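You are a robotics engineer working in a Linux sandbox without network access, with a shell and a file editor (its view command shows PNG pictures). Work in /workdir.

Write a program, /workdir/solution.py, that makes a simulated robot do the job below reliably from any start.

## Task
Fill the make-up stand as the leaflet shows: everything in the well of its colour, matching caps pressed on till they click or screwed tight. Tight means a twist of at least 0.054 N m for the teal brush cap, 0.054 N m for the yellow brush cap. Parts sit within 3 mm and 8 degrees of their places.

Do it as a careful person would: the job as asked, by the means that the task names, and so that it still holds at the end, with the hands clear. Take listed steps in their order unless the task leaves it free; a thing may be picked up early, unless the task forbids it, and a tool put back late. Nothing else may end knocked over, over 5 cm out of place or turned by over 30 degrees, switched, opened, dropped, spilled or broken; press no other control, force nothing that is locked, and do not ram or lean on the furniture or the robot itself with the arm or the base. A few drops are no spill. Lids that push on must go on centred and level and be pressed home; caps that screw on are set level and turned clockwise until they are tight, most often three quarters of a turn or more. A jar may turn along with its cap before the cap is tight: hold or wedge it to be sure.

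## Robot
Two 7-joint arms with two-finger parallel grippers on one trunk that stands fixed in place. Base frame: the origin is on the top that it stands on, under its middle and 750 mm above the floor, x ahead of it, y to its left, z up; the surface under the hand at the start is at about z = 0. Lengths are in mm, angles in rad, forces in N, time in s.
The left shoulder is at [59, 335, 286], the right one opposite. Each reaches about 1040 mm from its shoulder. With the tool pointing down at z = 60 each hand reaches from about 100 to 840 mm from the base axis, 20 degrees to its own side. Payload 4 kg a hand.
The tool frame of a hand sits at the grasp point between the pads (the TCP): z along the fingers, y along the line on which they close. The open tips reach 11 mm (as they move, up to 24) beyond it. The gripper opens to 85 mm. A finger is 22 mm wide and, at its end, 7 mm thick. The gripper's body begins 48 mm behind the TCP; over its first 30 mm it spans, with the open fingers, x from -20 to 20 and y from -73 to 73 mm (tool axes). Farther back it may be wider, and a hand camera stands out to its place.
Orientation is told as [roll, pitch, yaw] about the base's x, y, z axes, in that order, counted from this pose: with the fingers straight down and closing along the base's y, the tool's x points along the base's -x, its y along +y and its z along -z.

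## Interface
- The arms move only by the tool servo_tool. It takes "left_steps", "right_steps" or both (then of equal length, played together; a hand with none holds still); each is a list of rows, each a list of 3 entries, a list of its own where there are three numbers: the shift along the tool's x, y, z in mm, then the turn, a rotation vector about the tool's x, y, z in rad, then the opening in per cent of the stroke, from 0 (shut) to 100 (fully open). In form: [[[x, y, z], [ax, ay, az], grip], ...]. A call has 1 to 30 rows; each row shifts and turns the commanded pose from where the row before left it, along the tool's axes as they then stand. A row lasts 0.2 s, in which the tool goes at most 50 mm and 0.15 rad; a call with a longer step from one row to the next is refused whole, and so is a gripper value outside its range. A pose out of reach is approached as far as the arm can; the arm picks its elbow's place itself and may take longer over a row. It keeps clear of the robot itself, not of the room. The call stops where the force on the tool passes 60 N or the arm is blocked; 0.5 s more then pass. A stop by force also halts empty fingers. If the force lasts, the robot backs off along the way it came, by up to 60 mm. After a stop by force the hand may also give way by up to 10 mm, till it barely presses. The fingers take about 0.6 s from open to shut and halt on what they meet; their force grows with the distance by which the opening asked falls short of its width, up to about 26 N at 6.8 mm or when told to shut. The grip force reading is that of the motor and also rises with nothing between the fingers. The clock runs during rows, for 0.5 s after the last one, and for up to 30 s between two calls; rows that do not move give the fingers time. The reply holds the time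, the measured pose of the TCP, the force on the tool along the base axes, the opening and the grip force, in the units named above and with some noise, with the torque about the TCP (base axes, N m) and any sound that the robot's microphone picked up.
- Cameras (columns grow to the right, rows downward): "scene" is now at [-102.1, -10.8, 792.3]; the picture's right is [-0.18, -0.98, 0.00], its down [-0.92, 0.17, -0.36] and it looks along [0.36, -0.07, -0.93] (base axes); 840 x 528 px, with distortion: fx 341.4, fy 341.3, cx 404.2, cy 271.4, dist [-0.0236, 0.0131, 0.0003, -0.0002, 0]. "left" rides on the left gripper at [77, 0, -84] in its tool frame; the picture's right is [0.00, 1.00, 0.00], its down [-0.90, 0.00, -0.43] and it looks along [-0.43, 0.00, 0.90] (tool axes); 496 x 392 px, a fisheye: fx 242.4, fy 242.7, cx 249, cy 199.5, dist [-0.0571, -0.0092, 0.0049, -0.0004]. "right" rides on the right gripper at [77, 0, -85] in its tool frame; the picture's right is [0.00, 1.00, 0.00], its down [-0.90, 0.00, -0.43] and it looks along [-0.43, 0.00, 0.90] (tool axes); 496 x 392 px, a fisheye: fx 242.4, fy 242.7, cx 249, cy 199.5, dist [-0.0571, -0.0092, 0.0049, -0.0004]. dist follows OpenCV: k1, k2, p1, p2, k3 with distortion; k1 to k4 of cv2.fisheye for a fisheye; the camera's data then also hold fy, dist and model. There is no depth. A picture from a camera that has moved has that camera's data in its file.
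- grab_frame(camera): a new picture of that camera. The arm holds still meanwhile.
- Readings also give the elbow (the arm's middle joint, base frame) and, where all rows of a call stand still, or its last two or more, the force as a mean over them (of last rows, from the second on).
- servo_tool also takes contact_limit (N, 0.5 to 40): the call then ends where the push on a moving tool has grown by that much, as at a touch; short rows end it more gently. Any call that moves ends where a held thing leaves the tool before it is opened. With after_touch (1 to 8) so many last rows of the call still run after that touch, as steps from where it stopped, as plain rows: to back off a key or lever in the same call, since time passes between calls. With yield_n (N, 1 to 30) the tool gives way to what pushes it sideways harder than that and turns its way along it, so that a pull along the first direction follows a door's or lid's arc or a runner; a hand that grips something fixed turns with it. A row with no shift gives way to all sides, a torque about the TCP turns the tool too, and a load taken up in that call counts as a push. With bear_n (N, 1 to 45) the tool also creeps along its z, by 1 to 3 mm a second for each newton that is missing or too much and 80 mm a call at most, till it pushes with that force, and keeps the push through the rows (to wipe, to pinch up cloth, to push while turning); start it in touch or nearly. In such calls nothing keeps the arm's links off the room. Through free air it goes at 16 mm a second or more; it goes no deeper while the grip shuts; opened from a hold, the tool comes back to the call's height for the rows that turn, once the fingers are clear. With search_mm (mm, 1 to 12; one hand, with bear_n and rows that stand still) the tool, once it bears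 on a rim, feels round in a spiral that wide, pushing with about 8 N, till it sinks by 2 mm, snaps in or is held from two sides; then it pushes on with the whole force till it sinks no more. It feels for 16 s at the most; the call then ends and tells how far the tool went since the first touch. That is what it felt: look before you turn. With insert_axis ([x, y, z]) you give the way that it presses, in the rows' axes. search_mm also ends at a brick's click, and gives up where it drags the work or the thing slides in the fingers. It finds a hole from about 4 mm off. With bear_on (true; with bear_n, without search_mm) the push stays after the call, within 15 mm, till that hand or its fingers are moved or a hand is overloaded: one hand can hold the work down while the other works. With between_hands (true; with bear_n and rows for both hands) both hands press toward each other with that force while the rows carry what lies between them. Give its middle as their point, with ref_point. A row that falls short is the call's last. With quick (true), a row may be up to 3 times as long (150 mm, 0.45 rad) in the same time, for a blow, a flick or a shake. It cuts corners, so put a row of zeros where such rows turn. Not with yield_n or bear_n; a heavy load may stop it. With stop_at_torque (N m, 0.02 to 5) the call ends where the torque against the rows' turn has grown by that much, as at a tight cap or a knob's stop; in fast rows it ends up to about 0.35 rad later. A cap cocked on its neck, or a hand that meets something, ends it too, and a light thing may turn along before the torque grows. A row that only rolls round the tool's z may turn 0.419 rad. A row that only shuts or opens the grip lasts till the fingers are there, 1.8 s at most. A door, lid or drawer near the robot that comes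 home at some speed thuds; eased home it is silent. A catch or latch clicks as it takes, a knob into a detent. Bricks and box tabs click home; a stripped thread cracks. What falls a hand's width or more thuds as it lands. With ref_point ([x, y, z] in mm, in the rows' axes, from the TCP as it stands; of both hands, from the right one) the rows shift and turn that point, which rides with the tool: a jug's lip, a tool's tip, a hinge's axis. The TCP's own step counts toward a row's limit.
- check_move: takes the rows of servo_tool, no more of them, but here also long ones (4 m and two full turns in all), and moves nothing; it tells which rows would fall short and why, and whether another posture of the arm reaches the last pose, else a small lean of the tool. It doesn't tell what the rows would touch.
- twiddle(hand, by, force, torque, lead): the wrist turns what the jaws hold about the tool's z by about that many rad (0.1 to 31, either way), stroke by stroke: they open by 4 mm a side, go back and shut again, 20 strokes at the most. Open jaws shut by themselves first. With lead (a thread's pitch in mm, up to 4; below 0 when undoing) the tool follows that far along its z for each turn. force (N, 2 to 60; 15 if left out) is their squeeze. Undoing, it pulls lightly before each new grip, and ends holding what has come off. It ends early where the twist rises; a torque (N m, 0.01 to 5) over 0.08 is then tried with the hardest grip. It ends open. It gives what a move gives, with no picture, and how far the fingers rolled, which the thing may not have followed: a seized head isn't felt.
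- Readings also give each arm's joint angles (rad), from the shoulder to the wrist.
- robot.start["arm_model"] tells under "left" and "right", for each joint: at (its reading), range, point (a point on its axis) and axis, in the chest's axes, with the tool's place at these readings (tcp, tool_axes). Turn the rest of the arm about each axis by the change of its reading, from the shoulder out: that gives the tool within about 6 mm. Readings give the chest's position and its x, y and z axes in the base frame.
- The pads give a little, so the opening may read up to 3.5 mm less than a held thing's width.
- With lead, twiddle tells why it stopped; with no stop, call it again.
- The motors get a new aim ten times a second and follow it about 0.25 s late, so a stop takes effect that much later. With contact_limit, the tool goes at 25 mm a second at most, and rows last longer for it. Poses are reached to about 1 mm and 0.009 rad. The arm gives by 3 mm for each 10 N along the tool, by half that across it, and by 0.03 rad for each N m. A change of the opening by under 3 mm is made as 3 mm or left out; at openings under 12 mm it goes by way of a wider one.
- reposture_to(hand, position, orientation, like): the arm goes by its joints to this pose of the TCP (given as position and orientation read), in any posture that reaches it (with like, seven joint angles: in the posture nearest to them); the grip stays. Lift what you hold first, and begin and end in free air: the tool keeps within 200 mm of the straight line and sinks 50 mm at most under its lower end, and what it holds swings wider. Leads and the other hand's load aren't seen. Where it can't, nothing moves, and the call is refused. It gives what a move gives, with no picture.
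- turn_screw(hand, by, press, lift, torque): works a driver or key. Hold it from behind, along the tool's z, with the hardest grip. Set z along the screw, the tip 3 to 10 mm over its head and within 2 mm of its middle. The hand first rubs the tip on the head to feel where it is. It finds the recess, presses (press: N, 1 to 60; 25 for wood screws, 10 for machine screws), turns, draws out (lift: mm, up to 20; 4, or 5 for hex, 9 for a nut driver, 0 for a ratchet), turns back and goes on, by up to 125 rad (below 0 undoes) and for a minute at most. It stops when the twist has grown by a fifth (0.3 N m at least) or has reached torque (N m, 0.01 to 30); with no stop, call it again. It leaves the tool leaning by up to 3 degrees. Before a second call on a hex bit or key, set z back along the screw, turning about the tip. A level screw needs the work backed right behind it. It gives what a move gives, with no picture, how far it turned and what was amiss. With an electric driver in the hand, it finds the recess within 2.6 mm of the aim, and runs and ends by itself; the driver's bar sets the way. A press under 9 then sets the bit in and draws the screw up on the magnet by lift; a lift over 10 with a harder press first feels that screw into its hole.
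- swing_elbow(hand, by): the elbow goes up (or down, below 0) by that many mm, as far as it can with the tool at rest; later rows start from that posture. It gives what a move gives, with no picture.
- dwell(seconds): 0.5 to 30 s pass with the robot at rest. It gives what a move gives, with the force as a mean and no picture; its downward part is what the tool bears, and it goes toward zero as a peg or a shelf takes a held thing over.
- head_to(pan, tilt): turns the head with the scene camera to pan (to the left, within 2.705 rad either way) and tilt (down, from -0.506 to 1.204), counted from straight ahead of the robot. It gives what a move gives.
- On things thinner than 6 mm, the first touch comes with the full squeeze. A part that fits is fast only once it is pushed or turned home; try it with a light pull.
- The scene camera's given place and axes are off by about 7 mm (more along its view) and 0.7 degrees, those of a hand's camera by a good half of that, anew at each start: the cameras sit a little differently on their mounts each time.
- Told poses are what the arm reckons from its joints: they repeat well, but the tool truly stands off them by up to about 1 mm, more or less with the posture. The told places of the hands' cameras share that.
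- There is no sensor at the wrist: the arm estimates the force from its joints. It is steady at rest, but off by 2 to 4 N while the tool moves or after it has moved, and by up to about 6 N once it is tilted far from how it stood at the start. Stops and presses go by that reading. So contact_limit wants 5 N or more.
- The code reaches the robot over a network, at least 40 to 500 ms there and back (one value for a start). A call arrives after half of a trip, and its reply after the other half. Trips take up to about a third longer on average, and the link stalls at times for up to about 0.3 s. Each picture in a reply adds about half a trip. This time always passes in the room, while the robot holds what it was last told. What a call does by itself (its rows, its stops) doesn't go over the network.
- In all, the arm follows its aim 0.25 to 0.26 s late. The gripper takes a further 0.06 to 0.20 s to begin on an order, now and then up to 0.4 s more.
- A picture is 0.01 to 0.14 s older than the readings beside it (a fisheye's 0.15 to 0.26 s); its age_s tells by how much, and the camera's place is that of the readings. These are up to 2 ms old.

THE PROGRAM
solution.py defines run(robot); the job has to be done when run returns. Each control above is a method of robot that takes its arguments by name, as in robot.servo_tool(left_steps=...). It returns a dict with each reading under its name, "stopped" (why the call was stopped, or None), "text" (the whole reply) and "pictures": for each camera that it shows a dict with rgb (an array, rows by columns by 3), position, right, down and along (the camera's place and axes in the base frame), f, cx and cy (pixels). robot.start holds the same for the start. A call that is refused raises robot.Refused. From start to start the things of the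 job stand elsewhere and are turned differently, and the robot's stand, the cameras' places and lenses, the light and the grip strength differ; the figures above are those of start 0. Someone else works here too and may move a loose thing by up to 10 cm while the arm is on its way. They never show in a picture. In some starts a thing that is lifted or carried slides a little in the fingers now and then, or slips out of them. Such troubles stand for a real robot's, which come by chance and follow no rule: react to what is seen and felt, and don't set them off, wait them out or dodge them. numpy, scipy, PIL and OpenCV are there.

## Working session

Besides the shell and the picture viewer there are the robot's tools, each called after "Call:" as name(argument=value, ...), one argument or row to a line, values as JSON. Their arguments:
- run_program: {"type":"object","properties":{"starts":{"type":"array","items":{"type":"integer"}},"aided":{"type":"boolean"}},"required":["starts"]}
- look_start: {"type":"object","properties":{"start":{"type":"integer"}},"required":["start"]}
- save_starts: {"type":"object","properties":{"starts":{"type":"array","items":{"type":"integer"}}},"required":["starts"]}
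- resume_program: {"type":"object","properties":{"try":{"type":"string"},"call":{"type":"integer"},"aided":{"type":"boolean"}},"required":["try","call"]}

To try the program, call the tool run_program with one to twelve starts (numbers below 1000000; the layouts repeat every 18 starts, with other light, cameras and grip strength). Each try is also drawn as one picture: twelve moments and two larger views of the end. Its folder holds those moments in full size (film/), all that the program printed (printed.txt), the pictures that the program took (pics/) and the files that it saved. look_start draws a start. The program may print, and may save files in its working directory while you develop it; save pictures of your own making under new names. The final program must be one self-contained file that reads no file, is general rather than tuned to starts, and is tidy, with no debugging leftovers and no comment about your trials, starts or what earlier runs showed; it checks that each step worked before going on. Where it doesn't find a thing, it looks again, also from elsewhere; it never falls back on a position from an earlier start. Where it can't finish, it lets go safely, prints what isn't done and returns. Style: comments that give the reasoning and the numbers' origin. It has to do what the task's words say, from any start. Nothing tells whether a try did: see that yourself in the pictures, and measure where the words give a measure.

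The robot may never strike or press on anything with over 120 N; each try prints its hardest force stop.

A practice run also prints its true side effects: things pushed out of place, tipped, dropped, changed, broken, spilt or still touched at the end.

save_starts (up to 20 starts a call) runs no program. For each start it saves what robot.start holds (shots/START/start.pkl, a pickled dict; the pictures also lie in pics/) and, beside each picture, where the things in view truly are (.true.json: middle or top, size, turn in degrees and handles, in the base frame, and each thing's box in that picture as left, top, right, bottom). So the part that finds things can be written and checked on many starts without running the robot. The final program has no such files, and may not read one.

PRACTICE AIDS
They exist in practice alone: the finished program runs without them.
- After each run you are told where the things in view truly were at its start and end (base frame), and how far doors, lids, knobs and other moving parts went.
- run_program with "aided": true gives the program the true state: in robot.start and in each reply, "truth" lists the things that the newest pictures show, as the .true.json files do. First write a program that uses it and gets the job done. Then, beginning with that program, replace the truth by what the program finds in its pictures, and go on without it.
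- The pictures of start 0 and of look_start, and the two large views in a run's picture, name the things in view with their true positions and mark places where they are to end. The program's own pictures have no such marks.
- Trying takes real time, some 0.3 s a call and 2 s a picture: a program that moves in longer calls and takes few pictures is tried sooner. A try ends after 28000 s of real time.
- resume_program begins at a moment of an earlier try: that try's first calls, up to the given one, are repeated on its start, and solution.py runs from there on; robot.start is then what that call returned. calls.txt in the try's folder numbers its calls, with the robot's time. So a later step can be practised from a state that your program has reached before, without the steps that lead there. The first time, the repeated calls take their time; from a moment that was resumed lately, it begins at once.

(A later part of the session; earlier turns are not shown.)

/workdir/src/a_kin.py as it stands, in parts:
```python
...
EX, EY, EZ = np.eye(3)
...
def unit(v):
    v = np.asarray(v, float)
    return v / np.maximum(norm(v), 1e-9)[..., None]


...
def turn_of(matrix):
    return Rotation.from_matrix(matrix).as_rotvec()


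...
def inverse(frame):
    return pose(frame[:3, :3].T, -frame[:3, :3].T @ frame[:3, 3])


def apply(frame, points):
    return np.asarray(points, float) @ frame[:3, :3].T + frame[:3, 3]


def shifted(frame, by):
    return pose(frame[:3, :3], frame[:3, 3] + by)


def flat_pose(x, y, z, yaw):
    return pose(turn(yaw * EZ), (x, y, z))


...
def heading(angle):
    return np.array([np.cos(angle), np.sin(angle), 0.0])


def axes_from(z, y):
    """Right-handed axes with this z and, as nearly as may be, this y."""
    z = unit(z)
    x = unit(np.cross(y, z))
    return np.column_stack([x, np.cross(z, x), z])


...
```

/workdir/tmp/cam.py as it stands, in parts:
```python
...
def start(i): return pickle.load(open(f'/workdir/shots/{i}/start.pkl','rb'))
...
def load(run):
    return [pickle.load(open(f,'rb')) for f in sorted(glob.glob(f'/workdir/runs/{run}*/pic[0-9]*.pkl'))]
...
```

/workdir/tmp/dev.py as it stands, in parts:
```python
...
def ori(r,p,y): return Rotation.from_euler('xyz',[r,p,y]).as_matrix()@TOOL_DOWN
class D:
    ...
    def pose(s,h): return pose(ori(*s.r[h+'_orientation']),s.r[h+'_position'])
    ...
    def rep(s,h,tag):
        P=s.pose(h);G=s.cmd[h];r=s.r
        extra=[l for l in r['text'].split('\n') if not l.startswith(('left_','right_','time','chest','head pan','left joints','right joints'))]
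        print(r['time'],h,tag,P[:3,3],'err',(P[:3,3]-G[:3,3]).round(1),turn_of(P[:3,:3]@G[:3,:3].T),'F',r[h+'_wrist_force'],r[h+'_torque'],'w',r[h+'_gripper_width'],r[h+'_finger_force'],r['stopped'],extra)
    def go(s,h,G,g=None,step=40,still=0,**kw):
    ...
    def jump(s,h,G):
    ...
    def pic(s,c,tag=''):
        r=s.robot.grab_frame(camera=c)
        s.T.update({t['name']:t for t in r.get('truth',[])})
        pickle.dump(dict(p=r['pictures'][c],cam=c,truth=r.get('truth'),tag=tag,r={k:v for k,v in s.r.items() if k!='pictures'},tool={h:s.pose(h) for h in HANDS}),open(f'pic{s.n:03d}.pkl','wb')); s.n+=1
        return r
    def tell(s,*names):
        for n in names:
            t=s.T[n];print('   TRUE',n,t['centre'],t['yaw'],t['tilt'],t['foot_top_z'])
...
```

View /workdir/tmp/o.png

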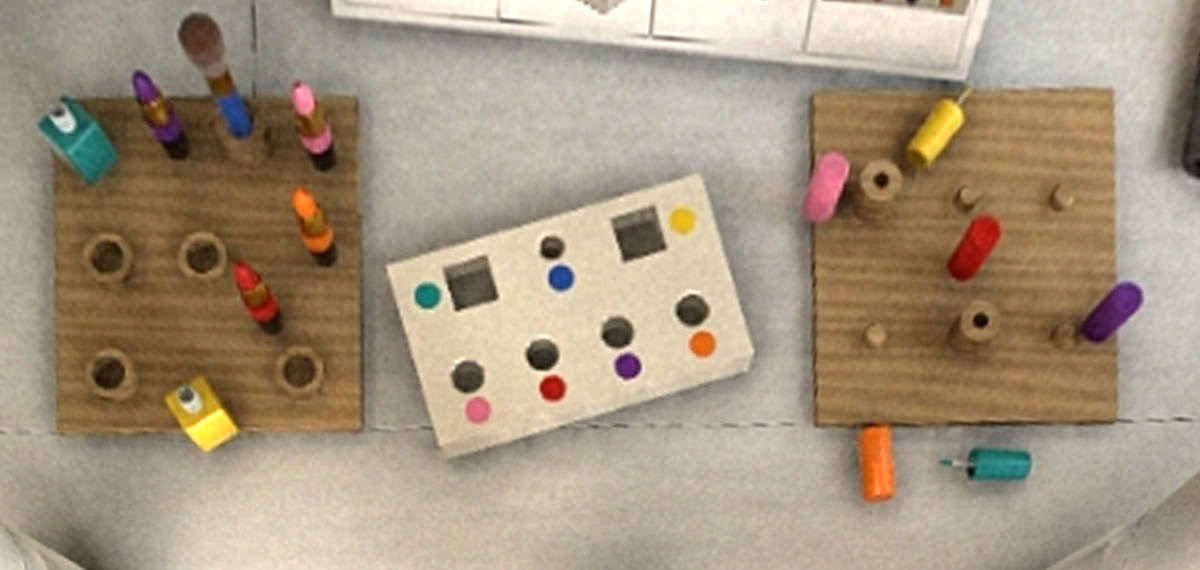

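```bash
cd /workdir; cat > tmp/e1.py <<'E'
WELL={"teal":(-56,34),"yellow":(56,34),"pink":(-75,-22.4),"red":(-25,-22.4),"purple":(25,-22.4),"orange":(75,-22.4),"blue":(0,41.2)}
def wrap(a,m): return (a+m/2)%m-m/2
def P(x,y,z,yaw=0): return pose(ori(0,0,yaw),(x,y,z))
def well(d,c):
    t=d.T['make-up stand'];return apply(flat_pose(*t['centre'][:2],0,np.radians(t['yaw'])),(*WELL[c],0))[:2],np.radians(t['yaw'])
def run(robot):
    d=D(robot);h='left'
    d.go(h,P(267,1,140));d.r=robot.dwell(seconds=4);d.pic(h);d.tell('make-up stand')
    for name,c,zg,op,yaw in (('yellow nail polish','yellow',50,50,None),('red lipstick','red',52,40,0),('blue blusher brush','blue',72,50,0)):
        t=d.T[name];x,y=t['centre'][:2];yw=wrap(np.radians(t['yaw']),np.pi/2) if yaw is None else yaw
        if c=='blue': yw=-1.57
        d.go(h,P(x,y,200,yw),op);d.go(h,P(x,y,8+zg,yw));d.go(h,d.cmd[h],0)
        d.go(h,P(x,y,200,yw))
        (x,y),sy=well(d,c);yw=wrap(sy,np.pi/2)
        if c=='blue': yw-=np.pi/2
        d.go(h,P(x,y,200,yw));d.go(h,P(x,y,30+zg+5,yw),still=2);d.pic(h);d.tell(name,'make-up stand')
        d.go(h,P(x,y,zg,yw),step=4,contact_limit=8);d.pic(h);d.tell(name,'make-up stand')
        d.go(h,d.cmd[h],still=4,bear_n=10,search_mm=3);d.pic(h);d.tell(name,'make-up stand')
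        d.go(h,d.cmd[h],op);d.go(h,P(x,y,200,yw));d.pic(h);d.tell(name,'make-up stand')
    d.go(h,P(300,250,300,yw))
    h='right'
    t=d.T['red lipstick cap'];x,y=t['centre'][:2]
    d.go(h,P(x,y,150),40);d.go(h,P(x,y,8+40));d.go(h,d.cmd[h],0);d.go(h,P(x,y,200))
    x,y=d.T['red lipstick']['centre'][:2];z0=d.T['red lipstick']['foot_top_z'][0]
    d.go(h,P(x,y,200));d.go(h,P(x,y,z0+72+40+5),still=2);d.pic(h);d.tell('red lipstick cap')
    for lim in (5,10,15,25):
        d.go(h,P(x,y,z0+36+40-8),step=4,contact_limit=lim);d.pic(h);d.tell('red lipstick cap','red lipstick')
    d.go(h,d.cmd[h],40);d.go(h,P(x,y,200));d.pic(h);d.tell('red lipstick cap','red lipstick')
E
cat src/a_kin.py tmp/dev.py tmp/e1.py > solution.py
```

```text
(no output)
```

Call:
run_program(
  starts=[9],
  aided=true,
)

```text
start 9: the program ran to its end; ended at 150 s after 64 calls; force stops 0; side effects: lint roller was pushed out of place; trolley was pushed out of place; picture: runs/007_start9/film.png
truly, at the start (base frame, mm): make-up stand middle [267.0, 1.0, 15.0], turned -74.0 degrees; pink lipstick middle [378.0, 162.0, 44.0], turned 96.0 degrees; red lipstick middle [271.0, 198.0, 44.0], turned -61.0 degrees; purple lipstick middle [386.0, 258.0, 44.0], turned 104.0 degrees; orange lipstick middle [315.0, 162.0, 44.0], turned 134.0 degrees; teal nail polish middle [379.0, 315.0, 33.0], turned 47.0 degrees; yellow nail polish middle [203.0, 238.0, 33.0], turned 121.0 degrees; blue blusher brush middle [385.0, 210.0, 65.0], turned 90.0 degrees; pink lipstick cap middle [343.0, -163.0, 30.0], turned -155.0 degrees; red lipstick cap middle [303.0, -258.0, 30.0], turned -42.0 degrees; purple lipstick cap middle [261.0, -346.0, 30.0], turned -170.0 degrees; orange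 lipstick cap middle [172.0, -199.0, 10.0], turned -87.0 degrees; teal brush cap middle [172.0, -269.0, 10.0], turned 179.0 degrees; yellow brush cap middle [392.0, -243.0, 18.0], turned -127.0 degrees; make-up stand leaflet middle [547.0, -64.0, 133.0], turned -96.0 degrees; make-up stand parts board middle [310.0, 240.0, 16.0], turned -90.0 degrees
truly, at the end (base frame, mm): make-up stand middle [273.0, -6.0, 15.0], turned -74.0 degrees; pink lipstick middle [378.0, 162.0, 44.0], turned 96.0 degrees; red lipstick middle [245.0, 12.0, 50.0], turned -45.0 degrees; purple lipstick middle [386.0, 258.0, 44.0], turned 104.0 degrees; orange lipstick middle [315.0, 162.0, 44.0], turned 134.0 degrees; teal nail polish middle [379.0, 315.0, 33.0], turned 47.0 degrees; yellow nail polish middle [203.0, 238.0, 33.0], turned 121.0 degrees; blue blusher brush middle [385.0, 210.0, 65.0], turned 90.0 degrees; pink lipstick cap middle [343.0, -163.0, 30.0], turned -155.0 degrees; red lipstick cap middle [245.0, 12.0, 72.0], turned -45.0 degrees; purple lipstick cap middle [261.0, -346.0, 30.0], turned -170.0 degrees; orange lipstick cap middle [172.0, -199.0, 10.0], turned -87.0 degrees; teal brush cap middle [172.0, -269.0, 10.0], turned 179.0 degrees; yellow brush cap middle [392.0, -243.0, 18.0], turned -127.0 degrees; make-up stand parts board middle [310.0, 240.0, 16.0], turned -90.0 degrees; make-up stand leaflet middle [547.0, -64.0, 133.0], turned -96.0 degrees
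truly, parts that move: trolley castor turns from 0 (shut) to 360 (open) degrees: 0 at the start, 0 to 0 on the way, 0 at the end; top white drawer unit drawer slides from 0 (shut) to 475 (open) mm: 0 at the start, 0 to 0 on the way, 0 at the end
 err [0.8 0.5 7.1] [-0.004  0.     0.   ] F [0.0, -0.7, 4.4] [0.15, 0.15, -0.14] w 19.7 24.5 stopped in row 13 (right hand): the force on the tool changed by as much as was asked; the commanded pose now lies on the row's line, as far along as the tool got ['hardest press of base, trunk or arm so far: 63 N', 'stops so far: 3', "stopped in row 13 (right hand): the force on the tool changed by as much as was asked; the commanded pose now lies on the row's line, as far along as the tool got"]
   TRUE red lipstick cap [246.0, 11.0, 73.0] -44.0 1 [51.0, 95.0]
   TRUE red lipstick [245.0, 11.0, 50.0] -45.0 0 [14.0, 86.0]
141.3 right go [245.1  11.9  88.5] err [0.1 0.9 6.5] [ 0.    -0.004  0.002] F [-1.2, -0.5, 3.4] [0.09, -0.08, -0.08] w 19.7 24.4 stopped in row 2 (right hand): the force on the tool changed by as much as was asked; the commanded pose now lies on the row's line, as far along as the tool got ['heard: snap', 'hardest press of base, trunk or arm so far: 63 N', 'stops so far: 3', "stopped in row 2 (right hand): the force on the tool changed by as much as was asked; the commanded pose now lies on the row's line, as far along as the tool got"]
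   TRUE red lipstick cap [245.0, 12.0, 73.0] -44.0 0 [51.0, 94.0]
   TRUE red lipstick [245.0, 12.0, 51.0] -45.0 0 [15.0, 87.0]
143.3 right go [245.6  11.2  87.6] err [0.6 0.2 5.6] [0.002 0.    0.002] F [-1.2, -1.1, 13.6] [-0.08, -0.21, 0.12] w 19.7 24.8 None ['hardest press of base, trunk or arm so far: 63 N', 'stops so far: 3']
   TRUE red lipstick cap [246.0, 11.0, 72.0] -44.0 1 [50.0, 94.0]
   TRUE red lipstick [245.0, 11.0, 50.0] -45.0 1 [14.0, 86.0]
145.3 right go [245.4  11.7  85.6] err [0.4 0.7 3.6] [ 0.005 -0.002  0.002] F [-1.4, -1.0, 21.3] [-0.07, -0.35, 0.13] w 19.7 24.4 None ['hardest press of base, trunk or arm so far: 63 N', 'stops so far: 3']
   TRUE red lipstick cap [245.0, 12.0, 72.0] -45.0 0 [50.0, 93.0]
   TRUE red lipstick [245.0, 12.0, 50.0] -45.0 0 [14.0, 86.0]
147.7 right go [245.3  11.6  85.7] err [-0.1 -0.1  0.1] [-0.002 -0.    -0.   ] F [-1.2, -0.4, 3.0] [0.07, -0.13, 0.07] w 33.9 0.1 None ['hardest press of base, trunk or arm so far: 63 N', 'stops so far: 3']
149.3 right go [244.5  10.  190.9] err [-0.5 -1.  -9.1] [-0.002  0.005 -0.009] F [-1.3, 0.6, 1.8] [0.12, -0.24, 0.0] w 33.9 0.0 None ['hardest press of base, trunk or arm so far: 63 N', 'stops so far: 3']
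   TRUE red lipstick cap [245.0, 12.0, 72.0] -45.0 0 [50.0, 94.0]
   TRUE red lipstick [245.0, 12.0, 50.0] -45.0 0 [14.0, 86.0]
```

```bash
cd /workdir; sed -e 's/the force on the tool changed by as much as was asked; the commanded pose now lies on the row.s line, as far along as the tool got/TOUCH/g' -e 's/hardest press of base, trunk or arm so far/HP/' -e 's/stops so far/st/' runs/007_start9/printed.txt | cut -c1-330 | head -90
```

```text
2.3 left go [266.3   2.1 140.2] err [-0.7  1.1  0.2] [ 0.002 -0.002 -0.002] F [-1.3, 0.6, 1.8] [-0.08, -0.35, -0.15] w 85.3 0.1 None []
   TRUE make-up stand [267.0, 1.0, 15.0] -74.0 0 [0.0, 30.0]
10.3 left go [202.6 239.1 200.3] err [-0.4  1.1  0.3] [-0.002 -0.001 -0.   ] F [-1.1, -0.8, 0.4] [0.18, -0.26, -0.19] w 42.3 0.1 None []
12.6 left go [202.9 238.4 140.5] err [-0.1  0.4 82.5] [ 0.002  0.001 -0.003] F [-0.8, 0.4, 0.5] [-0.08, -0.26, -0.07] w 42.3 0.0 None ['left hand out of reach, approached as far as the arm can: row 2 (row 2: joint 4 at its end (1 is at the shoulder); short by 11.0 mm and 0.0 rad)']
14.1 left go [203.1 238.4 140.6] err [0.2 0.  0.1] [0. 0. 0.] F [-0.7, 0.5, 0.5] [-0.09, -0.25, -0.07] w 0.0 14.1 None []
15.6 left go [203.4 237.5 200.8] err [ 0.4 -0.5  0.8] [ 0.002 -0.003 -0.001] F [-1.4, -0.5, -0.7] [0.23, -0.21, -0.15] w 0.0 13.8 None []
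18.5 left go [314.8 -44.3 199.6] err [-0.3 -0.8 -0.4] [ 0.003  0.001 -0.002] F [-1.8, 0.4, 0.7] [0.05, -0.47, -0.15] w 0.0 14.3 None []
20.4 left go [314.6 -43.9  85. ] err [-0.5 -0.4  0. ] [ 0.002  0.003 -0.002] F [-0.6, -0.2, -0.3] [0.08, -0.16, -0.24] w 0.0 13.6 None []
   TRUE yellow nail polish [203.0, 238.0, 33.0] 121.0 0 [8.0, 58.0]
   TRUE make-up stand [267.0, 1.0, 15.0] -74.0 0 [0.0, 30.0]
23.8 left go [314.9 -44.3  49.9] err [-0.2 -0.8 -0.1] [ 0.002  0.003 -0.002] F [-1.5, 0.6, 0.8] [0.05, -0.31, -0.13] w 0.0 13.7 None []
   TRUE yellow nail polish [203.0, 238.0, 33.0] 121.0 0 [8.0, 58.0]
   TRUE make-up stand [267.0, 1.0, 15.0] -74.0 0 [0.0, 30.0]
33.6 left go [316.8 -45.6  38.2] err [  1.9  -1.3 -11.7] [ 0.001 -0.005  0.006] F [-3.6, -0.2, -0.7] [-0.07, -0.65, -0.13] w 0.0 13.8 stopped in row 5 (left hand): it sank and bears again, or is held from two sides; the commanded pose is now the measured one ['the left tool went since the first touch: [1.8, -1.7, 0.1]', 'stopped
   TRUE yellow nail polish [203.0, 238.0, 33.0] 121.0 0 [8.0, 58.0]
   TRUE make-up stand [266.0, 1.0, 15.0] -74.0 0 [0.0, 30.0]
40.2 left go [316.3 -44.   39.2] err [-0.5  1.6  1. ] [ 0.007 -0.002  0.   ] F [-5.2, 4.4, 2.6] [-0.21, -0.59, -0.23] w 19.1 0.0 None []
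42.3 left go [315.  -43.5 200.2] err [-0.1 -0.   0.2] [ 0.002 -0.001  0.004] F [-1.3, -0.4, -0.6] [0.18, -0.31, -0.1] w 42.0 0.1 None []
   TRUE yellow nail polish [203.0, 238.0, 33.0] 121.0 0 [8.0, 58.0]
   TRUE make-up stand [273.0, -6.0, 15.0] -74.0 0 [0.0, 30.0]
45.4 left go [270.9 197.7 200.4] err [-0.1 -0.3  0.4] [-0.002 -0.003 -0.002] F [-0.9, 1.0, 1.3] [-0.04, -0.3, -0.08] w 33.9 0.0 None []
47.1 left go [270.6 198.8  60.1] err [-0.4  0.8  0.1] [0.003 0.    0.   ] F [-1.7, 0.2, 1.4] [0.15, -0.33, -0.05] w 33.9 0.0 None []
48.7 left go [270.8 198.6  60.6] err [-0.2  0.6  0.6] [ 0.002 -0.003  0.   ] F [-1.5, 0.5, 2.2] [0.1, -0.34, -0.07] w 18.8 24.6 None []
50.5 left go [271.3 197.3 200.4] err [ 0.3 -0.7  0.4] [ 0.002 -0.003  0.   ] F [-1.2, 0.5, -1.4] [-0.03, -0.24, -0.09] w 18.8 24.9 None []
52.7 left go [245.   11.1 199.9] err [ 0.4 -0.8 -0.1] [ 0.004 -0.002  0.004] F [-1.1, 0.7, -0.3] [0.13, -0.19, -0.19] w 18.8 24.6 None []
54.6 left go [244.7  12.4  87.3] err [0.1 0.5 0.3] [ 0.003 -0.     0.002] F [-2.3, -1.2, 0.8] [0.28, -0.56, -0.15] w 18.8 24.8 None []
   TRUE red lipstick [245.0, 13.0, 69.0] -46.0 0 [33.0, 105.0]
   TRUE make-up stand [273.0, -6.0, 15.0] -74.0 0 [0.0, 30.0]
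57.4 left go [244.9  11.9  73.7] err [ 0.3  0.  21.7] [ 0.004 -0.002  0.002] F [-2.0, -0.9, 2.9] [0.25, -0.48, -0.16] w 15.7 24.8 stopped in row 6 (left hand): TOUCH ["stopped in row 6 (left hand): TOUCH"]
   TRUE red lipstick [245.0, 12.0, 50.0] -46.0 0 [14.0, 86.0]
   TRUE make-up stand [273.0, -6.0, 15.0] -74.0 0 [0.0, 30.0]
75.3 left go [244.   10.5  74.1] err [-0.9 -1.4  0.4] [ 0.003 -0.011  0.002] F [3.3, 1.4, 4.1] [0.23, -0.3, -0.12] w 15.9 25.2 None ['the left tool went since the first touch: [-0.8, -1.2, 0.2]']
   TRUE red lipstick [245.0, 11.0, 50.0] -45.0 0 [14.0, 86.0]
   TRUE make-up stand [273.0, -6.0, 15.0] -74.0 0 [0.0, 30.0]
77.9 left go [244.   10.7  74. ] err [ 0.   0.2 -0.1] [ 0.    -0.    -0.002] F [-1.5, -0.8, -1.4] [0.19, -0.12, -0.15] w 33.6 0.0 None []
79.8 left go [242.3  11.2 198. ] err [-2.3 -0.7 -2. ] [-0.005  0.009 -0.001] F [-0.6, 0.1, 0.1] [0.11, -0.1, -0.11] w 33.6 0.1 None []
   TRUE red lipstick [245.0, 11.0, 50.0] -45.0 0 [14.0, 86.0]
   TRUE make-up stand [273.0, -6.0, 15.0] -74.0 0 [0.0, 30.0]
84.4 left go [381.1 204.6 202.3] err [-3.9 -5.4  2.3] [ 0.005 -0.002  0.074] F [-1.7, 1.9, 0.1] [-0.13, -0.39, -0.18] w 42.9 0.0 stopped in row 14 (left hand): the arm was blocked (upper arm on something outside); the commanded pose is now the measured one ['the left upper arm leant on something, up to 17 N', 'st: 1', 'stopped i
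86.6 left go [384.8 202.6 183.9] err [ -0.2  -7.4 103.9] [ 0.025 -0.041  0.058] F [-1.8, -0.1, 0.1] [0.07, -0.48, -0.32] w 42.9 0.1 stopped in row 3 (left hand): the arm was blocked (upper arm on something outside); the commanded pose is now the measured one ['the left upper arm leant on something, up to 65 N', 'HP: 63 N', 'st: 
88.3 left go [384.9 202.7 183.7] err [ 0.1  0.1 -0.2] [0.001 0.002 0.   ] F [-1.7, 0.0, 0.1] [0.06, -0.47, -0.31] w 0.0 19.1 None ['HP: 63 N', 'st: 2']
89.7 left go [387.9 209.4 203.6] err [ 2.9 -0.6  3.6] [ 0.027 -0.059  0.029] F [-1.5, -0.5, -1.7] [0.22, -0.34, -0.2] w 0.0 18.8 stopped in row 1 (left hand): the arm was blocked (upper arm on something outside); the commanded pose is now the measured one ['the left upper arm leant on something, up to 54 N', 'HP: 63 N', 'st: 3',
91.9 left go [313.    5.1 199.1] err [ 0.4 -0.3 -0.9] [-0.     0.005  0.004] F [-2.4, 2.5, -0.3] [-0.11, -0.44, -0.14] w 0.0 18.4 None ['the left upper arm leant on something, up to 10 N', 'HP: 63 N', 'st: 3']
93.8 left go [312.6   5.  106.4] err [-0.  -0.4 -0.6] [-0.002  0.007  0.004] F [-1.7, -1.7, 1.2] [0.34, -0.27, -0.04] w 0.0 18.5 None ['HP: 63 N', 'st: 3']
   TRUE blue blusher brush [385.0, 210.0, 65.0] 90.0 0 [8.0, 122.0]
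   TRUE make-up stand [273.0, -6.0, 15.0] -74.0 0 [0.0, 30.0]
97.2 left go [312.6   4.7  71.2] err [-0.  -0.7 -0.8] [-0.002  0.007  0.004] F [-1.8, 0.6, 1.4] [0.19, -0.34, 0.07] w 0.0 18.8 None ['HP: 63 N', 'st: 3']
   TRUE blue blusher brush [385.0, 210.0, 65.0] 90.0 0 [8.0, 122.0]
   TRUE make-up stand [273.0, -6.0, 15.0] -74.0 0 [0.0, 30.0]
116.4 left go [312.2   8.7  53.9] err [ -0.4   4.  -17.3] [-0.003  0.003 -0.003] F [-6.0, -1.2, 8.0] [0.11, -0.46, -0.05] w 0.0 18.5 None ['the left tool went since the first touch: [-0.5, 4.4, 0.0]', 'HP: 63 N', 'st: 3']
   TRUE blue blusher brush [385.0, 210.0, 65.0] 90.0 0 [8.0, 122.0]
   TRUE make-up stand [273.0, -6.0, 15.0] -74.0 0 [0.0, 30.0]
119.0 left go [312.2   8.7  54.1] err [0.  0.  0.2] [ 0.002  0.002 -0.   ] F [-2.5, 0.9, 0.3] [0.05, -0.48, -0.14] w 42.9 0.1 None ['HP: 63 N', 'st: 3']
120.7 left go [313.5   7.2 197.3] err [ 0.9  1.8 -2.7] [-0.002 -0.001 -0.   ] F [-0.5, -0.3, 0.2] [-0.04, -0.25, -0.07] w 42.9 0.0 None ['HP: 63 N', 'st: 3']
   TRUE blue blusher brush [385.0, 210.0, 65.0] 90.0 0 [8.0, 122.0]
   TRUE make-up stand [273.0, -6.0, 15.0] -74.0 0 [0.0, 30.0]
123.8 left go [299.7 250.4 300.4] err [-0.3  0.4  0.4] [ 0.001 -0.005  0.001] F [-2.9, -0.2, 0.9] [0.07, -0.41, -0.01] w 42.9 0.0 None ['HP: 63 N', 'st: 3']
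126.1 right go [ 302.6 -257.1  149.8] err [-0.4  0.9 -0.2] [-0.002  0.004 -0.002] F [0.8, 0.1, 0.3] [0.04, 0.35, -0.15] w 34.5 0.0 None ['HP: 63 N', 'st: 3']
127.7 right go [ 302.9 -257.8   48.2] err [-0.1  0.2  0.2] [-0.002  0.    -0.002] F [0.8, 0.6, 1.4] [0.13, 0.06, -0.15] w 34.5 0.1 None ['HP: 63 N', 'st: 3']
129.0 right go [ 302.8 -257.9   48.4] err [-0.2  0.1  0.4] [-0.004 -0.002 -0.002] F [0.6, 0.1, 1.3] [0.15, 0.01, -0.18] w 20.0 24.6 None ['HP: 63 N', 'st: 3']
130.8 right go [ 303.  -257.2  200.4] err [0.  0.8 0.4] [-0.002 -0.002 -0.   ] F [-1.9, 0.1, -0.2] [-0.06, -0.1, -0.04] w 20.0 24.8 None ['HP: 63 N', 'st: 3']
133.3 right go [245.1  11.4 199.2] err [ 0.1  0.4 -0.8] [-0.002  0.     0.   ] F [-0.1, 0.6, 1.8] [-0.02, 0.27, -0.05] w 20.0 25.3 None ['HP: 63 N', 'st: 3']
135.1 right go [244.7  10.8 130.9] err [-0.3 -0.2 -0.1] [-0.002  0.     0.   ] F [-0.6, -0.5, 1.5] [0.19, 0.02, -0.08] w 19.7 24.9 None ['HP: 63 N', 'st: 3']
   TRUE red lipstick cap [245.0, 11.0, 115.0] -44.0 1 [93.0, 137.0]
139.2 right go [245.8  11.5  89.1] err [0.8 0.5 7.1] [-0.004  0.     0.   ] F [0.0, -0.7, 4.4] [0.15, 0.15, -0.14] w 19.7 24.5 stopped in row 13 (right hand): TOUCH ['HP: 63 N', 'st: 3', "stopped in row 13 (right hand): TOUCH"]
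   TRUE red lipstick cap [246.0, 11.0, 73.0] -44.0 1 [51.0, 95.0]
   TRUE red lipstick [245.0, 11.0, 50.0] -45.0 0 [14.0, 86.0]
141.3 right go [245.1  11.9  88.5] err [0.1 0.9 6.5] [ 0.    -0.004  0.002] F [-1.2, -0.5, 3.4] [0.09, -0.08, -0.08] w 19.7 24.4 stopped in row 2 (right hand): TOUCH ['heard: snap', 'HP: 63 N', 'st: 3', "stopped in row 2 (right hand): TOUCH"]
   TRUE red lipstick cap [245.0, 12.0, 73.0] -44.0 0 [51.0, 94.0]
   TRUE red lipstick [245.0, 12.0, 51.0] -45.0 0 [15.0, 87.0]
143.3 right go [245.6  11.2  87.6] err [0.6 0.2 5.6] [0.002 0.    0.002] F [-1.2, -1.1, 13.6] [-0.08, -0.21, 0.12] w 19.7 24.8 None ['HP: 63 N', 'st: 3']
   TRUE red lipstick cap [246.0, 11.0, 72.0] -44.0 1 [50.0, 94.0]
   TRUE red lipstick [245.0, 11.0, 50.0] -45.0 1 [14.0, 86.0]
145.3 right go [245.4  11.7  85.6] err [0.4 0.7 3.6] [ 0.005 -0.002  0.002] F [-1.4, -1.0, 21.3] [-0.07, -0.35, 0.13] w 19.7 24.4 None ['HP: 63 N', 'st: 3']
   TRUE red lipstick cap [245.0, 12.0, 72.0] -45.0 0 [50.0, 93.0]
   TRUE red lipstick [245.0, 12.0, 50.0] -45.0 0 [14.0, 86.0]
147.7 right go [245.3  11.6  85.7] err [-0.1 -0.1  0.1] [-0.002 -0.    -0.   ] F [-1.2, -0.4, 3.0] [0.07, -0.13, 0.07] w 33.9 0.1 None ['HP: 63 N', 'st: 3']
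149.3 right go [244.5  10.  190.9] err [-0.5 -1.  -9.1] [-0.002  0.005 -0.009] F [-1.3, 0.6, 1.8] [0.12, -0.24, 0.0] w 33.9 0.0 None ['HP: 63 N', 'st: 3']
   TRUE red lipstick cap [245.0, 12.0, 72.0] -45.0 0 [50.0, 94.0]
   TRUE red lipstick [245.0, 12.0, 50.0] -45.0 0 [14.0, 86.0]
```

```bash
cd /workdir
python3 - <<'E'
import re
s=open('tmp/dev.py').read()
s=s.replace("""        print(r['time'],h,tag,P[:3,3],'err',(P[:3,3]-G[:3,3]).round(1),turn_of(P[:3,:3]@G[:3,:3].T),'F',r[h+'_wrist_force'],r[h+'_torque'],'w',r[h+'_gripper_width'],r[h+'_finger_force'],r['stopped'],extra)""",
"""        extra=[l.replace("the force on the tool changed by as much as was asked; the commanded pose now lies on the row's line, as far along as the tool got",'TOUCH') for l in extra if not l.startswith(('hardest press','stops so'))]
        if not getattr(s,'quiet',0) or extra: print(r['time'],h[0],tag,P[:3,3],'err',(P[:3,3]-G[:3,3]).round(1),'F',r[h+'_wrist_force'],'Tz',r[h+'_torque'][2],'w',r[h+'_gripper_width'],r[h+'_finger_force'],*extra)""")
open('tmp/dev.py','w').write(s)
E
head -5 tmp/e1.py > tmp/e0.py
cat > tmp/e2.py <<'E'
def run(robot):
    d=D(robot);h='right'
    d.go('left',P(330,330,330))
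    name,c,zg,op='yellow nail polish','yellow',44,50
    t=d.T[name];x,y=t['centre'][:2];yw=wrap(np.radians(t['yaw']),np.pi/2)
    d.quiet=1
    d.go(h,P(280,0,200,yw),op);d.go(h,P(x,y,140,yw),op,still=2);d.go(h,P(x,y,8+zg,yw),still=2);d.go(h,d.cmd[h],0);d.rep(h,'grip')
    d.go(h,P(x,y,160,yw))
    (x,y),sy=well(d,c);yw=wrap(sy,np.pi/2)
    d.go(h,P(x,y,160,yw));d.go(h,P(x,y,30+zg+5,yw),still=2);d.pic(h);d.tell(name,'make-up stand')
    for off in (0,1,-1,2,-2,3,0):
        (x,y),sy=well(d,c);o=off*heading(yw)
        print('offset',off)
        d.go(h,P(x+o[0],y+o[1],30+zg+5,yw),still=2)
        d.go(h,P(x+o[0],y+o[1],zg+10,yw),step=4,contact_limit=6);d.pic(h);d.tell(name,'make-up stand')
        if off==3: d.go(h,d.cmd[h],still=4,bear_n=8,search_mm=4);d.pic(h);d.tell(name,'make-up stand')
        G=d.cmd[h].copy()
        d.go(h,shifted(G,(0,0,35+zg-G[2,3])))
    d.go(h,G,step=5)
    d.go(h,d.cmd[h],op);d.go(h,P(x,y,200,yw),still=2);d.pic(h);d.tell(name,'make-up stand')
    # brush cap
    name='yellow brush cap';t=d.T[name];a=heading(np.radians(143));mouth=np.array(t['centre'])-7*a
    z=unit(-a-EZ);R=axes_from(z,np.cross(EZ,a))
    if R[2,0]<0:R=axes_from(z,-np.cross(EZ,a))
    corner=mouth+20*a;corner[2]=8+1.5
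    G=pose(R,corner-R@np.array([-11,0,24]))
    d.go(h,P(*G[:2,3],200,yw),40);d.go(h,shifted(G,120*EZ));d.go(h,shifted(G,30*EZ),still=2);d.pic(h);d.go(h,G,step=10,still=2);d.go(h,G,0);d.rep(h,'grip');d.pic(h);d.tell(name)
    F=pose(axes_from(unit(a-0.03*EZ),R[:,1]),mouth+0.2*EZ);H=inverse(d.pose(h))@F
    d.go(h,shifted(G,120*EZ))
    b=np.array(d.T['yellow nail polish']['centre'])*(1,1,0)
    def at(z): return pose(axes_from(EZ,R[:,1]),b+z*EZ)@inverse(H)
    d.go(h,at(150));d.go(h,at(64+22+5),still=2);d.rep(h,'above');d.pic(h);d.tell(name,'yellow nail polish')
    d.go(h,at(50),step=4,contact_limit=5);d.rep(h,'down');d.pic(h);d.tell(name,'yellow nail polish')
    d.go(h,d.cmd[h],40);d.go(h,shifted(d.cmd[h],80*EZ));d.go(h,P(*b[:2],150,yw),still=2);d.pic(h);d.tell(name)
    top=d.T[name]['foot_top_z'][1]
    d.go(h,P(*b[:2],top+4,yw),still=2)
    for i in range(3):
        d.r=robot.twiddle(hand=h,by=12,force=15,torque=0.07,lead=2);d.rep(h,'twiddle');d.cmd[h]=d.pose(h);print(d.r[h+'_orientation']);d.pic(h);d.tell(name,'yellow nail polish','make-up stand')
    d.go(h,shifted(d.cmd[h],80*EZ),40,still=2);d.pic(h);d.tell(name,'yellow nail polish','make-up stand')
    print('.\n'*900)
E
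sed -i "s/    print('.\\\\n'\*900)/    print(' '*2000)/" tmp/e2.py; tail -1 tmp/e2.py
cat src/a_kin.py tmp/dev.py tmp/e0.py tmp/e2.py > solution.py
```

```text
    print(' '*2000)
```

Call:
run_program(
  starts=[9],
  aided=true,
)

```text
start 9: the program crashed; ended at 94 s after 55 calls; force stops 0; side effects: vanity yellow cap is still touched; picture: runs/008_start9/film.png
truly, at the start (base frame, mm): make-up stand middle [267.0, 1.0, 15.0], turned -74.0 degrees; pink lipstick middle [378.0, 162.0, 44.0], turned 96.0 degrees; red lipstick middle [271.0, 198.0, 44.0], turned -61.0 degrees; purple lipstick middle [386.0, 258.0, 44.0], turned 104.0 degrees; orange lipstick middle [315.0, 162.0, 44.0], turned 134.0 degrees; teal nail polish middle [379.0, 315.0, 33.0], turned 47.0 degrees; yellow nail polish middle [203.0, 238.0, 33.0], turned 121.0 degrees; blue blusher brush middle [385.0, 210.0, 65.0], turned 90.0 degrees; pink lipstick cap middle [343.0, -163.0, 30.0], turned -155.0 degrees; red lipstick cap middle [303.0, -258.0, 30.0], turned -42.0 degrees; purple lipstick cap middle [261.0, -346.0, 30.0], turned -170.0 degrees; orange lipstick cap middle [172.0, -199.0, 10.0], turned -87.0 degrees; teal brush cap middle [172.0, -269.0, 10.0], turned 179.0 degrees; yellow brush cap middle [392.0, -243.0, 18.0], turned -127.0 degrees; make-up stand leaflet middle [547.0, -64.0, 133.0], turned -96.0 degrees; make-up stand parts board middle [310.0, 240.0, 16.0], turned -90.0 degrees
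truly, at the end (base frame, mm): make-up stand middle [266.0, 1.0, 15.0], turned -74.0 degrees; pink lipstick middle [378.0, 162.0, 44.0], turned 96.0 degrees; red lipstick middle [271.0, 198.0, 44.0], turned -61.0 degrees; purple lipstick middle [386.0, 258.0, 44.0], turned 104.0 degrees; orange lipstick middle [315.0, 162.0, 44.0], turned 134.0 degrees; teal nail polish middle [379.0, 315.0, 33.0], turned 47.0 degrees; yellow nail polish middle [314.0, -44.0, 39.0], turned 106.0 degrees; blue blusher brush middle [385.0, 210.0, 65.0], turned 90.0 degrees; pink lipstick cap middle [343.0, -163.0, 30.0], turned -155.0 degrees; red lipstick cap middle [303.0, -258.0, 30.0], turned -42.0 degrees; purple lipstick cap middle [261.0, -346.0, 30.0], turned -170.0 degrees; orange lipstick cap middle [172.0, -199.0, 10.0], turned -87.0 degrees; teal brush cap middle [172.0, -269.0, 10.0], turned 179.0 degrees; yellow brush cap middle [389.0, -241.0, 100.0], turned -126.0 degrees; make-up stand fittings board middle [310.0, -260.0, 17.0], turned -90.0 degrees; make-up stand leaflet middle [547.0, -64.0, 133.0], turned -96.0 degrees
truly, parts that move: trolley castor turns from 0 (shut) to 360 (open) degrees: 0 at the start, 0 to 0 on the way, 0 at the end; trolley wheel turns from 0 (shut) to 360 (open) degrees: 0 at the start, 0 to 0 on the way, 0 at the end
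.0 0 [14.0, 64.0]
   TRUE make-up stand [266.0, 1.0, 15.0] -74.0 0 [0.0, 30.0]
   TRUE yellow nail polish [314.0, -44.0, 39.0] 106.0 0 [14.0, 64.0]
   TRUE make-up stand [266.0, 1.0, 15.0] -74.0 0 [0.0, 30.0]
81.2 r go [ 373.6 -229.4  156.8] err [-0.7  0.2  2.6] F [0.3, 1.4, 1.4] Tz -0.21 w 33.9 0.1 right hand out of reach, approached as far as the arm can: row 16 (row 16: joint 6, 7 at its end (1 is at the shoulder); short by 1.0 mm and 0.052 rad)
   TRUE yellow brush cap [392.0, -242.0, 18.0] -126.0 92 [7.0, 29.0]
90.0 r go [ 372.9 -230.2  115.9] err [ -1.4  -0.6 -38.3] F [1.4, 1.7, -0.1] Tz -0.33 w 19.1 24.4 right hand out of reach, approached as far as the arm can: row 3 (row 3: joint 6, 7 at its end (1 is at the shoulder); short by 38.0 mm and 0.0 rad)
91.2 r go [ 372.7 -229.3  115.7] err [  45.3 -175.7  -63.3] F [1.5, 1.3, 0.5] Tz -0.42 w 19.1 24.9 right hand out of reach, approached as far as the arm can: row 1 (row 1: joint 6, 7 at its end (1 is at the shoulder); short by 15.0 mm and 0.122 rad)
92.3 r go [ 370.8 -227.9  115.7] err [  43.4 -174.3   -4.3] F [0.5, 1.2, 0.0] Tz -0.43 w 19.1 24.8 right hand out of reach, approached as far as the arm can: row 1 (row 1: joint 6, 7 at its end (1 is at the shoulder); short by 14.0 mm and 0.122 rad)
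92.3 r above [ 370.8 -227.9  115.7] err [0. 0. 0.] F [0.5, 1.2, 0.0] Tz -0.43 w 19.1 24.8 right hand out of reach, approached as far as the arm can: row 1 (row 1: joint 6, 7 at its end (1 is at the shoulder); short by 14.0 mm and 0.122 rad)
   TRUE yellow brush cap [389.0, -241.0, 100.0] -126.0 92 [89.0, 111.0]
   TRUE yellow nail polish [314.0, -44.0, 39.0] 106.0 0 [14.0, 64.0]
Traceback (most recent call last):
  File "solution.py", line 251, in run
    d.go(h,at(50),step=4,contact_limit=5);d.rep(h,'down');d.pic(h);d.tell(name,'yellow nail polish')
    ~~~~^^^^^^^^^^^^^^^^^^^^^^^^^^^^^^^^^
  File "solution.py", line 191, in go
    s.r=s.robot.servo_tool(**{h+'_steps':rows},**kw); s.cmd[h]=G; s.rep(h,'go')
        ~~~~~~~~~~~~~~~~~~^^^^^^^^^^^^^^^^^^^^^^^^^^
Refused: the rows must be a list of 1 to 30 entries
```

```bash
cd /workdir; cut -c1-420 runs/008_start9/printed.txt
```

```text
3.5 l go [330.2 330.5 330.6] err [0.2 0.5 0.6] F [-1.4, -2.0, 0.2] Tz -0.11 w 85.3 0.1
   TRUE yellow nail polish [314.0, -44.0, 60.0] 106.0 0 [34.0, 85.0]
   TRUE make-up stand [267.0, 1.0, 15.0] -74.0 0 [0.0, 30.0]
offset 0
24.8 r go [315.8 -43.   58.4] err [0.7 0.5 4.4] F [0.3, 0.3, 2.3] Tz -0.09 w 28.1 24.9 stopped in row 7 (right hand): TOUCH
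   TRUE yellow nail polish [315.0, -44.0, 39.0] 106.0 0 [14.0, 64.0]
   TRUE make-up stand [267.0, 1.0, 15.0] -74.0 0 [0.0, 30.0]
offset 1
30.6 r go [316.6 -43.8  58.6] err [ 0.5 -0.6  4.6] F [-0.3, -0.7, 2.7] Tz -0.02 w 28.1 24.9 stopped in row 7 (right hand): TOUCH
   TRUE yellow nail polish [315.0, -44.0, 39.0] 106.0 0 [14.0, 64.0]
   TRUE make-up stand [267.0, 1.0, 15.0] -74.0 0 [0.0, 30.0]
offset -1
36.3 r go [314.9 -42.9  58.6] err [0.7 0.8 4.6] F [0.9, -0.6, 4.8] Tz -0.1 w 28.1 24.6 stopped in row 7 (right hand): TOUCH
   TRUE yellow nail polish [314.0, -43.0, 39.0] 106.0 0 [14.0, 64.0]
   TRUE make-up stand [267.0, 1.0, 15.0] -74.0 0 [0.0, 30.0]
offset 2
42.0 r go [315.9 -43.4  58.5] err [-1.1 -0.5  4.5] F [1.0, 0.2, 1.8] Tz 0.0 w 28.1 24.8 stopped in row 7 (right hand): TOUCH
   TRUE yellow nail polish [314.0, -44.0, 39.0] 106.0 0 [14.0, 64.0]
   TRUE make-up stand [267.0, 1.0, 15.0] -74.0 0 [0.0, 30.0]
offset -2
47.8 r go [314.9 -43.9  58.5] err [1.7 0.1 4.5] F [1.1, 1.3, 2.2] Tz -0.13 w 28.1 24.7 stopped in row 7 (right hand): TOUCH
   TRUE yellow nail polish [314.0, -44.0, 39.0] 106.0 1 [14.0, 64.0]
   TRUE make-up stand [267.0, 1.0, 15.0] -74.0 0 [0.0, 30.0]
offset 3
53.6 r go [315.5 -42.9  58.5] err [-2.5 -0.3  4.5] F [0.2, -0.1, 2.8] Tz -0.02 w 28.1 25.2 stopped in row 7 (right hand): TOUCH
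   TRUE yellow nail polish [314.0, -43.0, 39.0] 106.0 0 [14.0, 64.0]
   TRUE make-up stand [266.0, 1.0, 15.0] -74.0 0 [0.0, 30.0]
61.1 r go [317.3 -42.6  58.7] err [1.8 0.3 0.2] F [-1.3, 1.2, 2.6] Tz 0.09 w 28.1 24.8 the right tool went since the first touch: [1.6, 0.1, 0.3] stopped in row 5 (right hand): it sank and bears again, or is held from two sides; the commanded pose is now the measured one
   TRUE yellow nail polish [315.0, -43.0, 39.0] 106.0 1 [14.0, 65.0]
   TRUE make-up stand [266.0, 1.0, 15.0] -74.0 0 [0.0, 30.0]
offset 0
66.9 r go [314.9 -43.8  58.6] err [ 0.8 -0.3  4.6] F [0.2, 1.2, 1.2] Tz 0.2 w 28.1 24.5 stopped in row 7 (right hand): TOUCH
   TRUE yellow nail polish [314.0, -44.0, 39.0] 106.0 0 [14.0, 64.0]
   TRUE make-up stand [266.0, 1.0, 15.0] -74.0 0 [0.0, 30.0]
   TRUE yellow nail polish [314.0, -44.0, 39.0] 106.0 0 [14.0, 64.0]
   TRUE make-up stand [266.0, 1.0, 15.0] -74.0 0 [0.0, 30.0]
81.2 r go [ 373.6 -229.4  156.8] err [-0.7  0.2  2.6] F [0.3, 1.4, 1.4] Tz -0.21 w 33.9 0.1 right hand out of reach, approached as far as the arm can: row 16 (row 16: joint 6, 7 at its end (1 is at the shoulder); short by 1.0 mm and 0.052 rad)
   TRUE yellow brush cap [392.0, -242.0, 18.0] -126.0 92 [7.0, 29.0]
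90.0 r go [ 372.9 -230.2  115.9] err [ -1.4  -0.6 -38.3] F [1.4, 1.7, -0.1] Tz -0.33 w 19.1 24.4 right hand out of reach, approached as far as the arm can: row 3 (row 3: joint 6, 7 at its end (1 is at the shoulder); short by 38.0 mm and 0.0 rad)
91.2 r go [ 372.7 -229.3  115.7] err [  45.3 -175.7  -63.3] F [1.5, 1.3, 0.5] Tz -0.42 w 19.1 24.9 right hand out of reach, approached as far as the arm can: row 1 (row 1: joint 6, 7 at its end (1 is at the shoulder); short by 15.0 mm and 0.122 rad)
92.3 r go [ 370.8 -227.9  115.7] err [  43.4 -174.3   -4.3] F [0.5, 1.2, 0.0] Tz -0.43 w 19.1 24.8 right hand out of reach, approached as far as the arm can: row 1 (row 1: joint 6, 7 at its end (1 is at the shoulder); short by 14.0 mm and 0.122 rad)
92.3 r above [ 370.8 -227.9  115.7] err [0. 0. 0.] F [0.5, 1.2, 0.0] Tz -0.43 w 19.1 24.8 right hand out of reach, approached as far as the arm can: row 1 (row 1: joint 6, 7 at its end (1 is at the shoulder); short by 14.0 mm and 0.122 rad)
   TRUE yellow brush cap [389.0, -241.0, 100.0] -126.0 92 [89.0, 111.0]
   TRUE yellow nail polish [314.0, -44.0, 39.0] 106.0 0 [14.0, 64.0]
Traceback (most recent call last):
  File "solution.py", line 251, in run
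    d.go(h,at(50),step=4,contact_limit=5);d.rep(h,'down');d.pic(h);d.tell(name,'yellow nail polish')
    ~~~~^^^^^^^^^^^^^^^^^^^^^^^^^^^^^^^^^
  File "solution.py", line 191, in go
    s.r=s.robot.servo_tool(**{h+'_steps':rows},**kw); s.cmd[h]=G; s.rep(h,'go')
        ~~~~~~~~~~~~~~~~~~^^^^^^^^^^^^^^^^^^^^^^^^^^
Refused: the rows must be a list of 1 to 30 entries
```

```bash
cd /workdir; python3 - <<'E'
import pickle;s=pickle.load(open('shots/9/start.pkl','rb'));print(s['arm_model']['right']['range'])
E
cat > tmp/e2.py <<'E'
def run(robot):
    d=D(robot);h='right'
    d.go('left',P(330,330,330))
    name,c,zg,op='yellow nail polish','yellow',44,50
    t=d.T[name];x,y=t['centre'][:2];yw=wrap(np.radians(t['yaw']),np.pi/2)
    d.quiet=1
    d.go(h,P(280,0,200,yw),op);d.go(h,P(x,y,140,yw),op,still=2);d.go(h,P(x,y,8+zg,yw),still=2);d.go(h,d.cmd[h],0);d.rep(h,'grip')
    d.go(h,P(x,y,160,yw))
    (x,y),sy=well(d,c);yw=wrap(sy,np.pi/2)
    d.go(h,P(x,y,160,yw));d.go(h,P(x,y,30+zg+5,yw),still=2);d.pic(h);d.tell(name,'make-up stand')
    d.quiet=0
    for off in (3,-4,0):
        (x,y),sy=well(d,c);o=off*heading(yw)
        print('offset',off)
        d.go(h,P(x+o[0],y+o[1],30+zg+5,yw),still=2)
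        d.go(h,P(x+o[0],y+o[1],zg+10,yw),step=4,contact_limit=6);d.pic(h);d.tell(name,'make-up stand')
        G=d.cmd[h].copy()
        if off: d.go(h,shifted(G,(0,0,35+zg-G[2,3])))
    d.quiet=1
    d.go(h,d.cmd[h],op);d.go(h,P(x,y,200,yw),still=2);d.pic(h);d.tell(name,'make-up stand')
    # brush cap
    name='yellow brush cap';t=d.T[name];a=heading(np.radians(143));mouth=np.array(t['centre'])-7*a
    z=unit(-a-EZ);R=axes_from(z,np.cross(EZ,a))
    if R[2,0]<0:R=axes_from(z,-np.cross(EZ,a))
    corner=mouth+20*a;corner[2]=8+1.5
    G=pose(R,corner-R@np.array([-11,0,24]))
    d.go(h,P(*G[:2,3],200,yw),40);d.jump(h,shifted(G,80*EZ));d.quiet=0;d.go(h,shifted(G,30*EZ),still=2);d.pic(h);d.go(h,G,step=10,still=2);d.go(h,G,0);d.pic(h);d.tell(name)
    F=pose(axes_from(unit(a-0.03*EZ),R[:,1]),mouth+0.2*EZ);H=inverse(d.pose(h))@F
    d.go(h,shifted(G,80*EZ))
    b=np.array(d.T['yellow nail polish']['centre'])*(1,1,0)
    ys=[heading(np.radians(140)),-heading(np.radians(140))]
    def at(z,y=None): return pose(axes_from(EZ,Y if y is None else y),b+z*EZ)@inverse(H)
    Y=max(ys,key=lambda y:at(0,y)[0,2])
    d.jump(h,at(150));d.go(h,at(64+22+5),still=2);d.pic(h);d.tell(name,'yellow nail polish')
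    d.go(h,at(50),step=4,contact_limit=5);d.pic(h);d.tell(name,'yellow nail polish')
    d.go(h,d.cmd[h],40);d.go(h,shifted(d.cmd[h],80*EZ));d.jump(h,P(*b[:2],150,yw));d.pic(h);d.tell(name)
    top=d.T[name]['foot_top_z'][1]
    d.go(h,P(*b[:2],top+4,yw),still=2)
    for i in range(3):
        d.r=robot.twiddle(hand=h,by=12,force=15,torque=0.07,lead=2);d.rep(h,'twiddle');d.cmd[h]=d.pose(h);print(d.r[h+'_orientation']);d.pic(h);d.tell(name,'yellow nail polish','make-up stand')
    d.go(h,shifted(d.cmd[h],80*EZ),40,still=2);d.pic(h);d.tell(name,'yellow nail polish','make-up stand')
    print(' '*2000)
E
cat src/a_kin.py tmp/dev.py tmp/e0.py tmp/e2.py > solution.py
```

```text
[[-3.05433, 3.05433], [-2.19911, 2.19911], [-3.05433, 3.05433], [0.03491, 2.53073], [-3.05433, 3.05433], [-2.04204, 2.04204], [-3.05433, 3.05433]]
```

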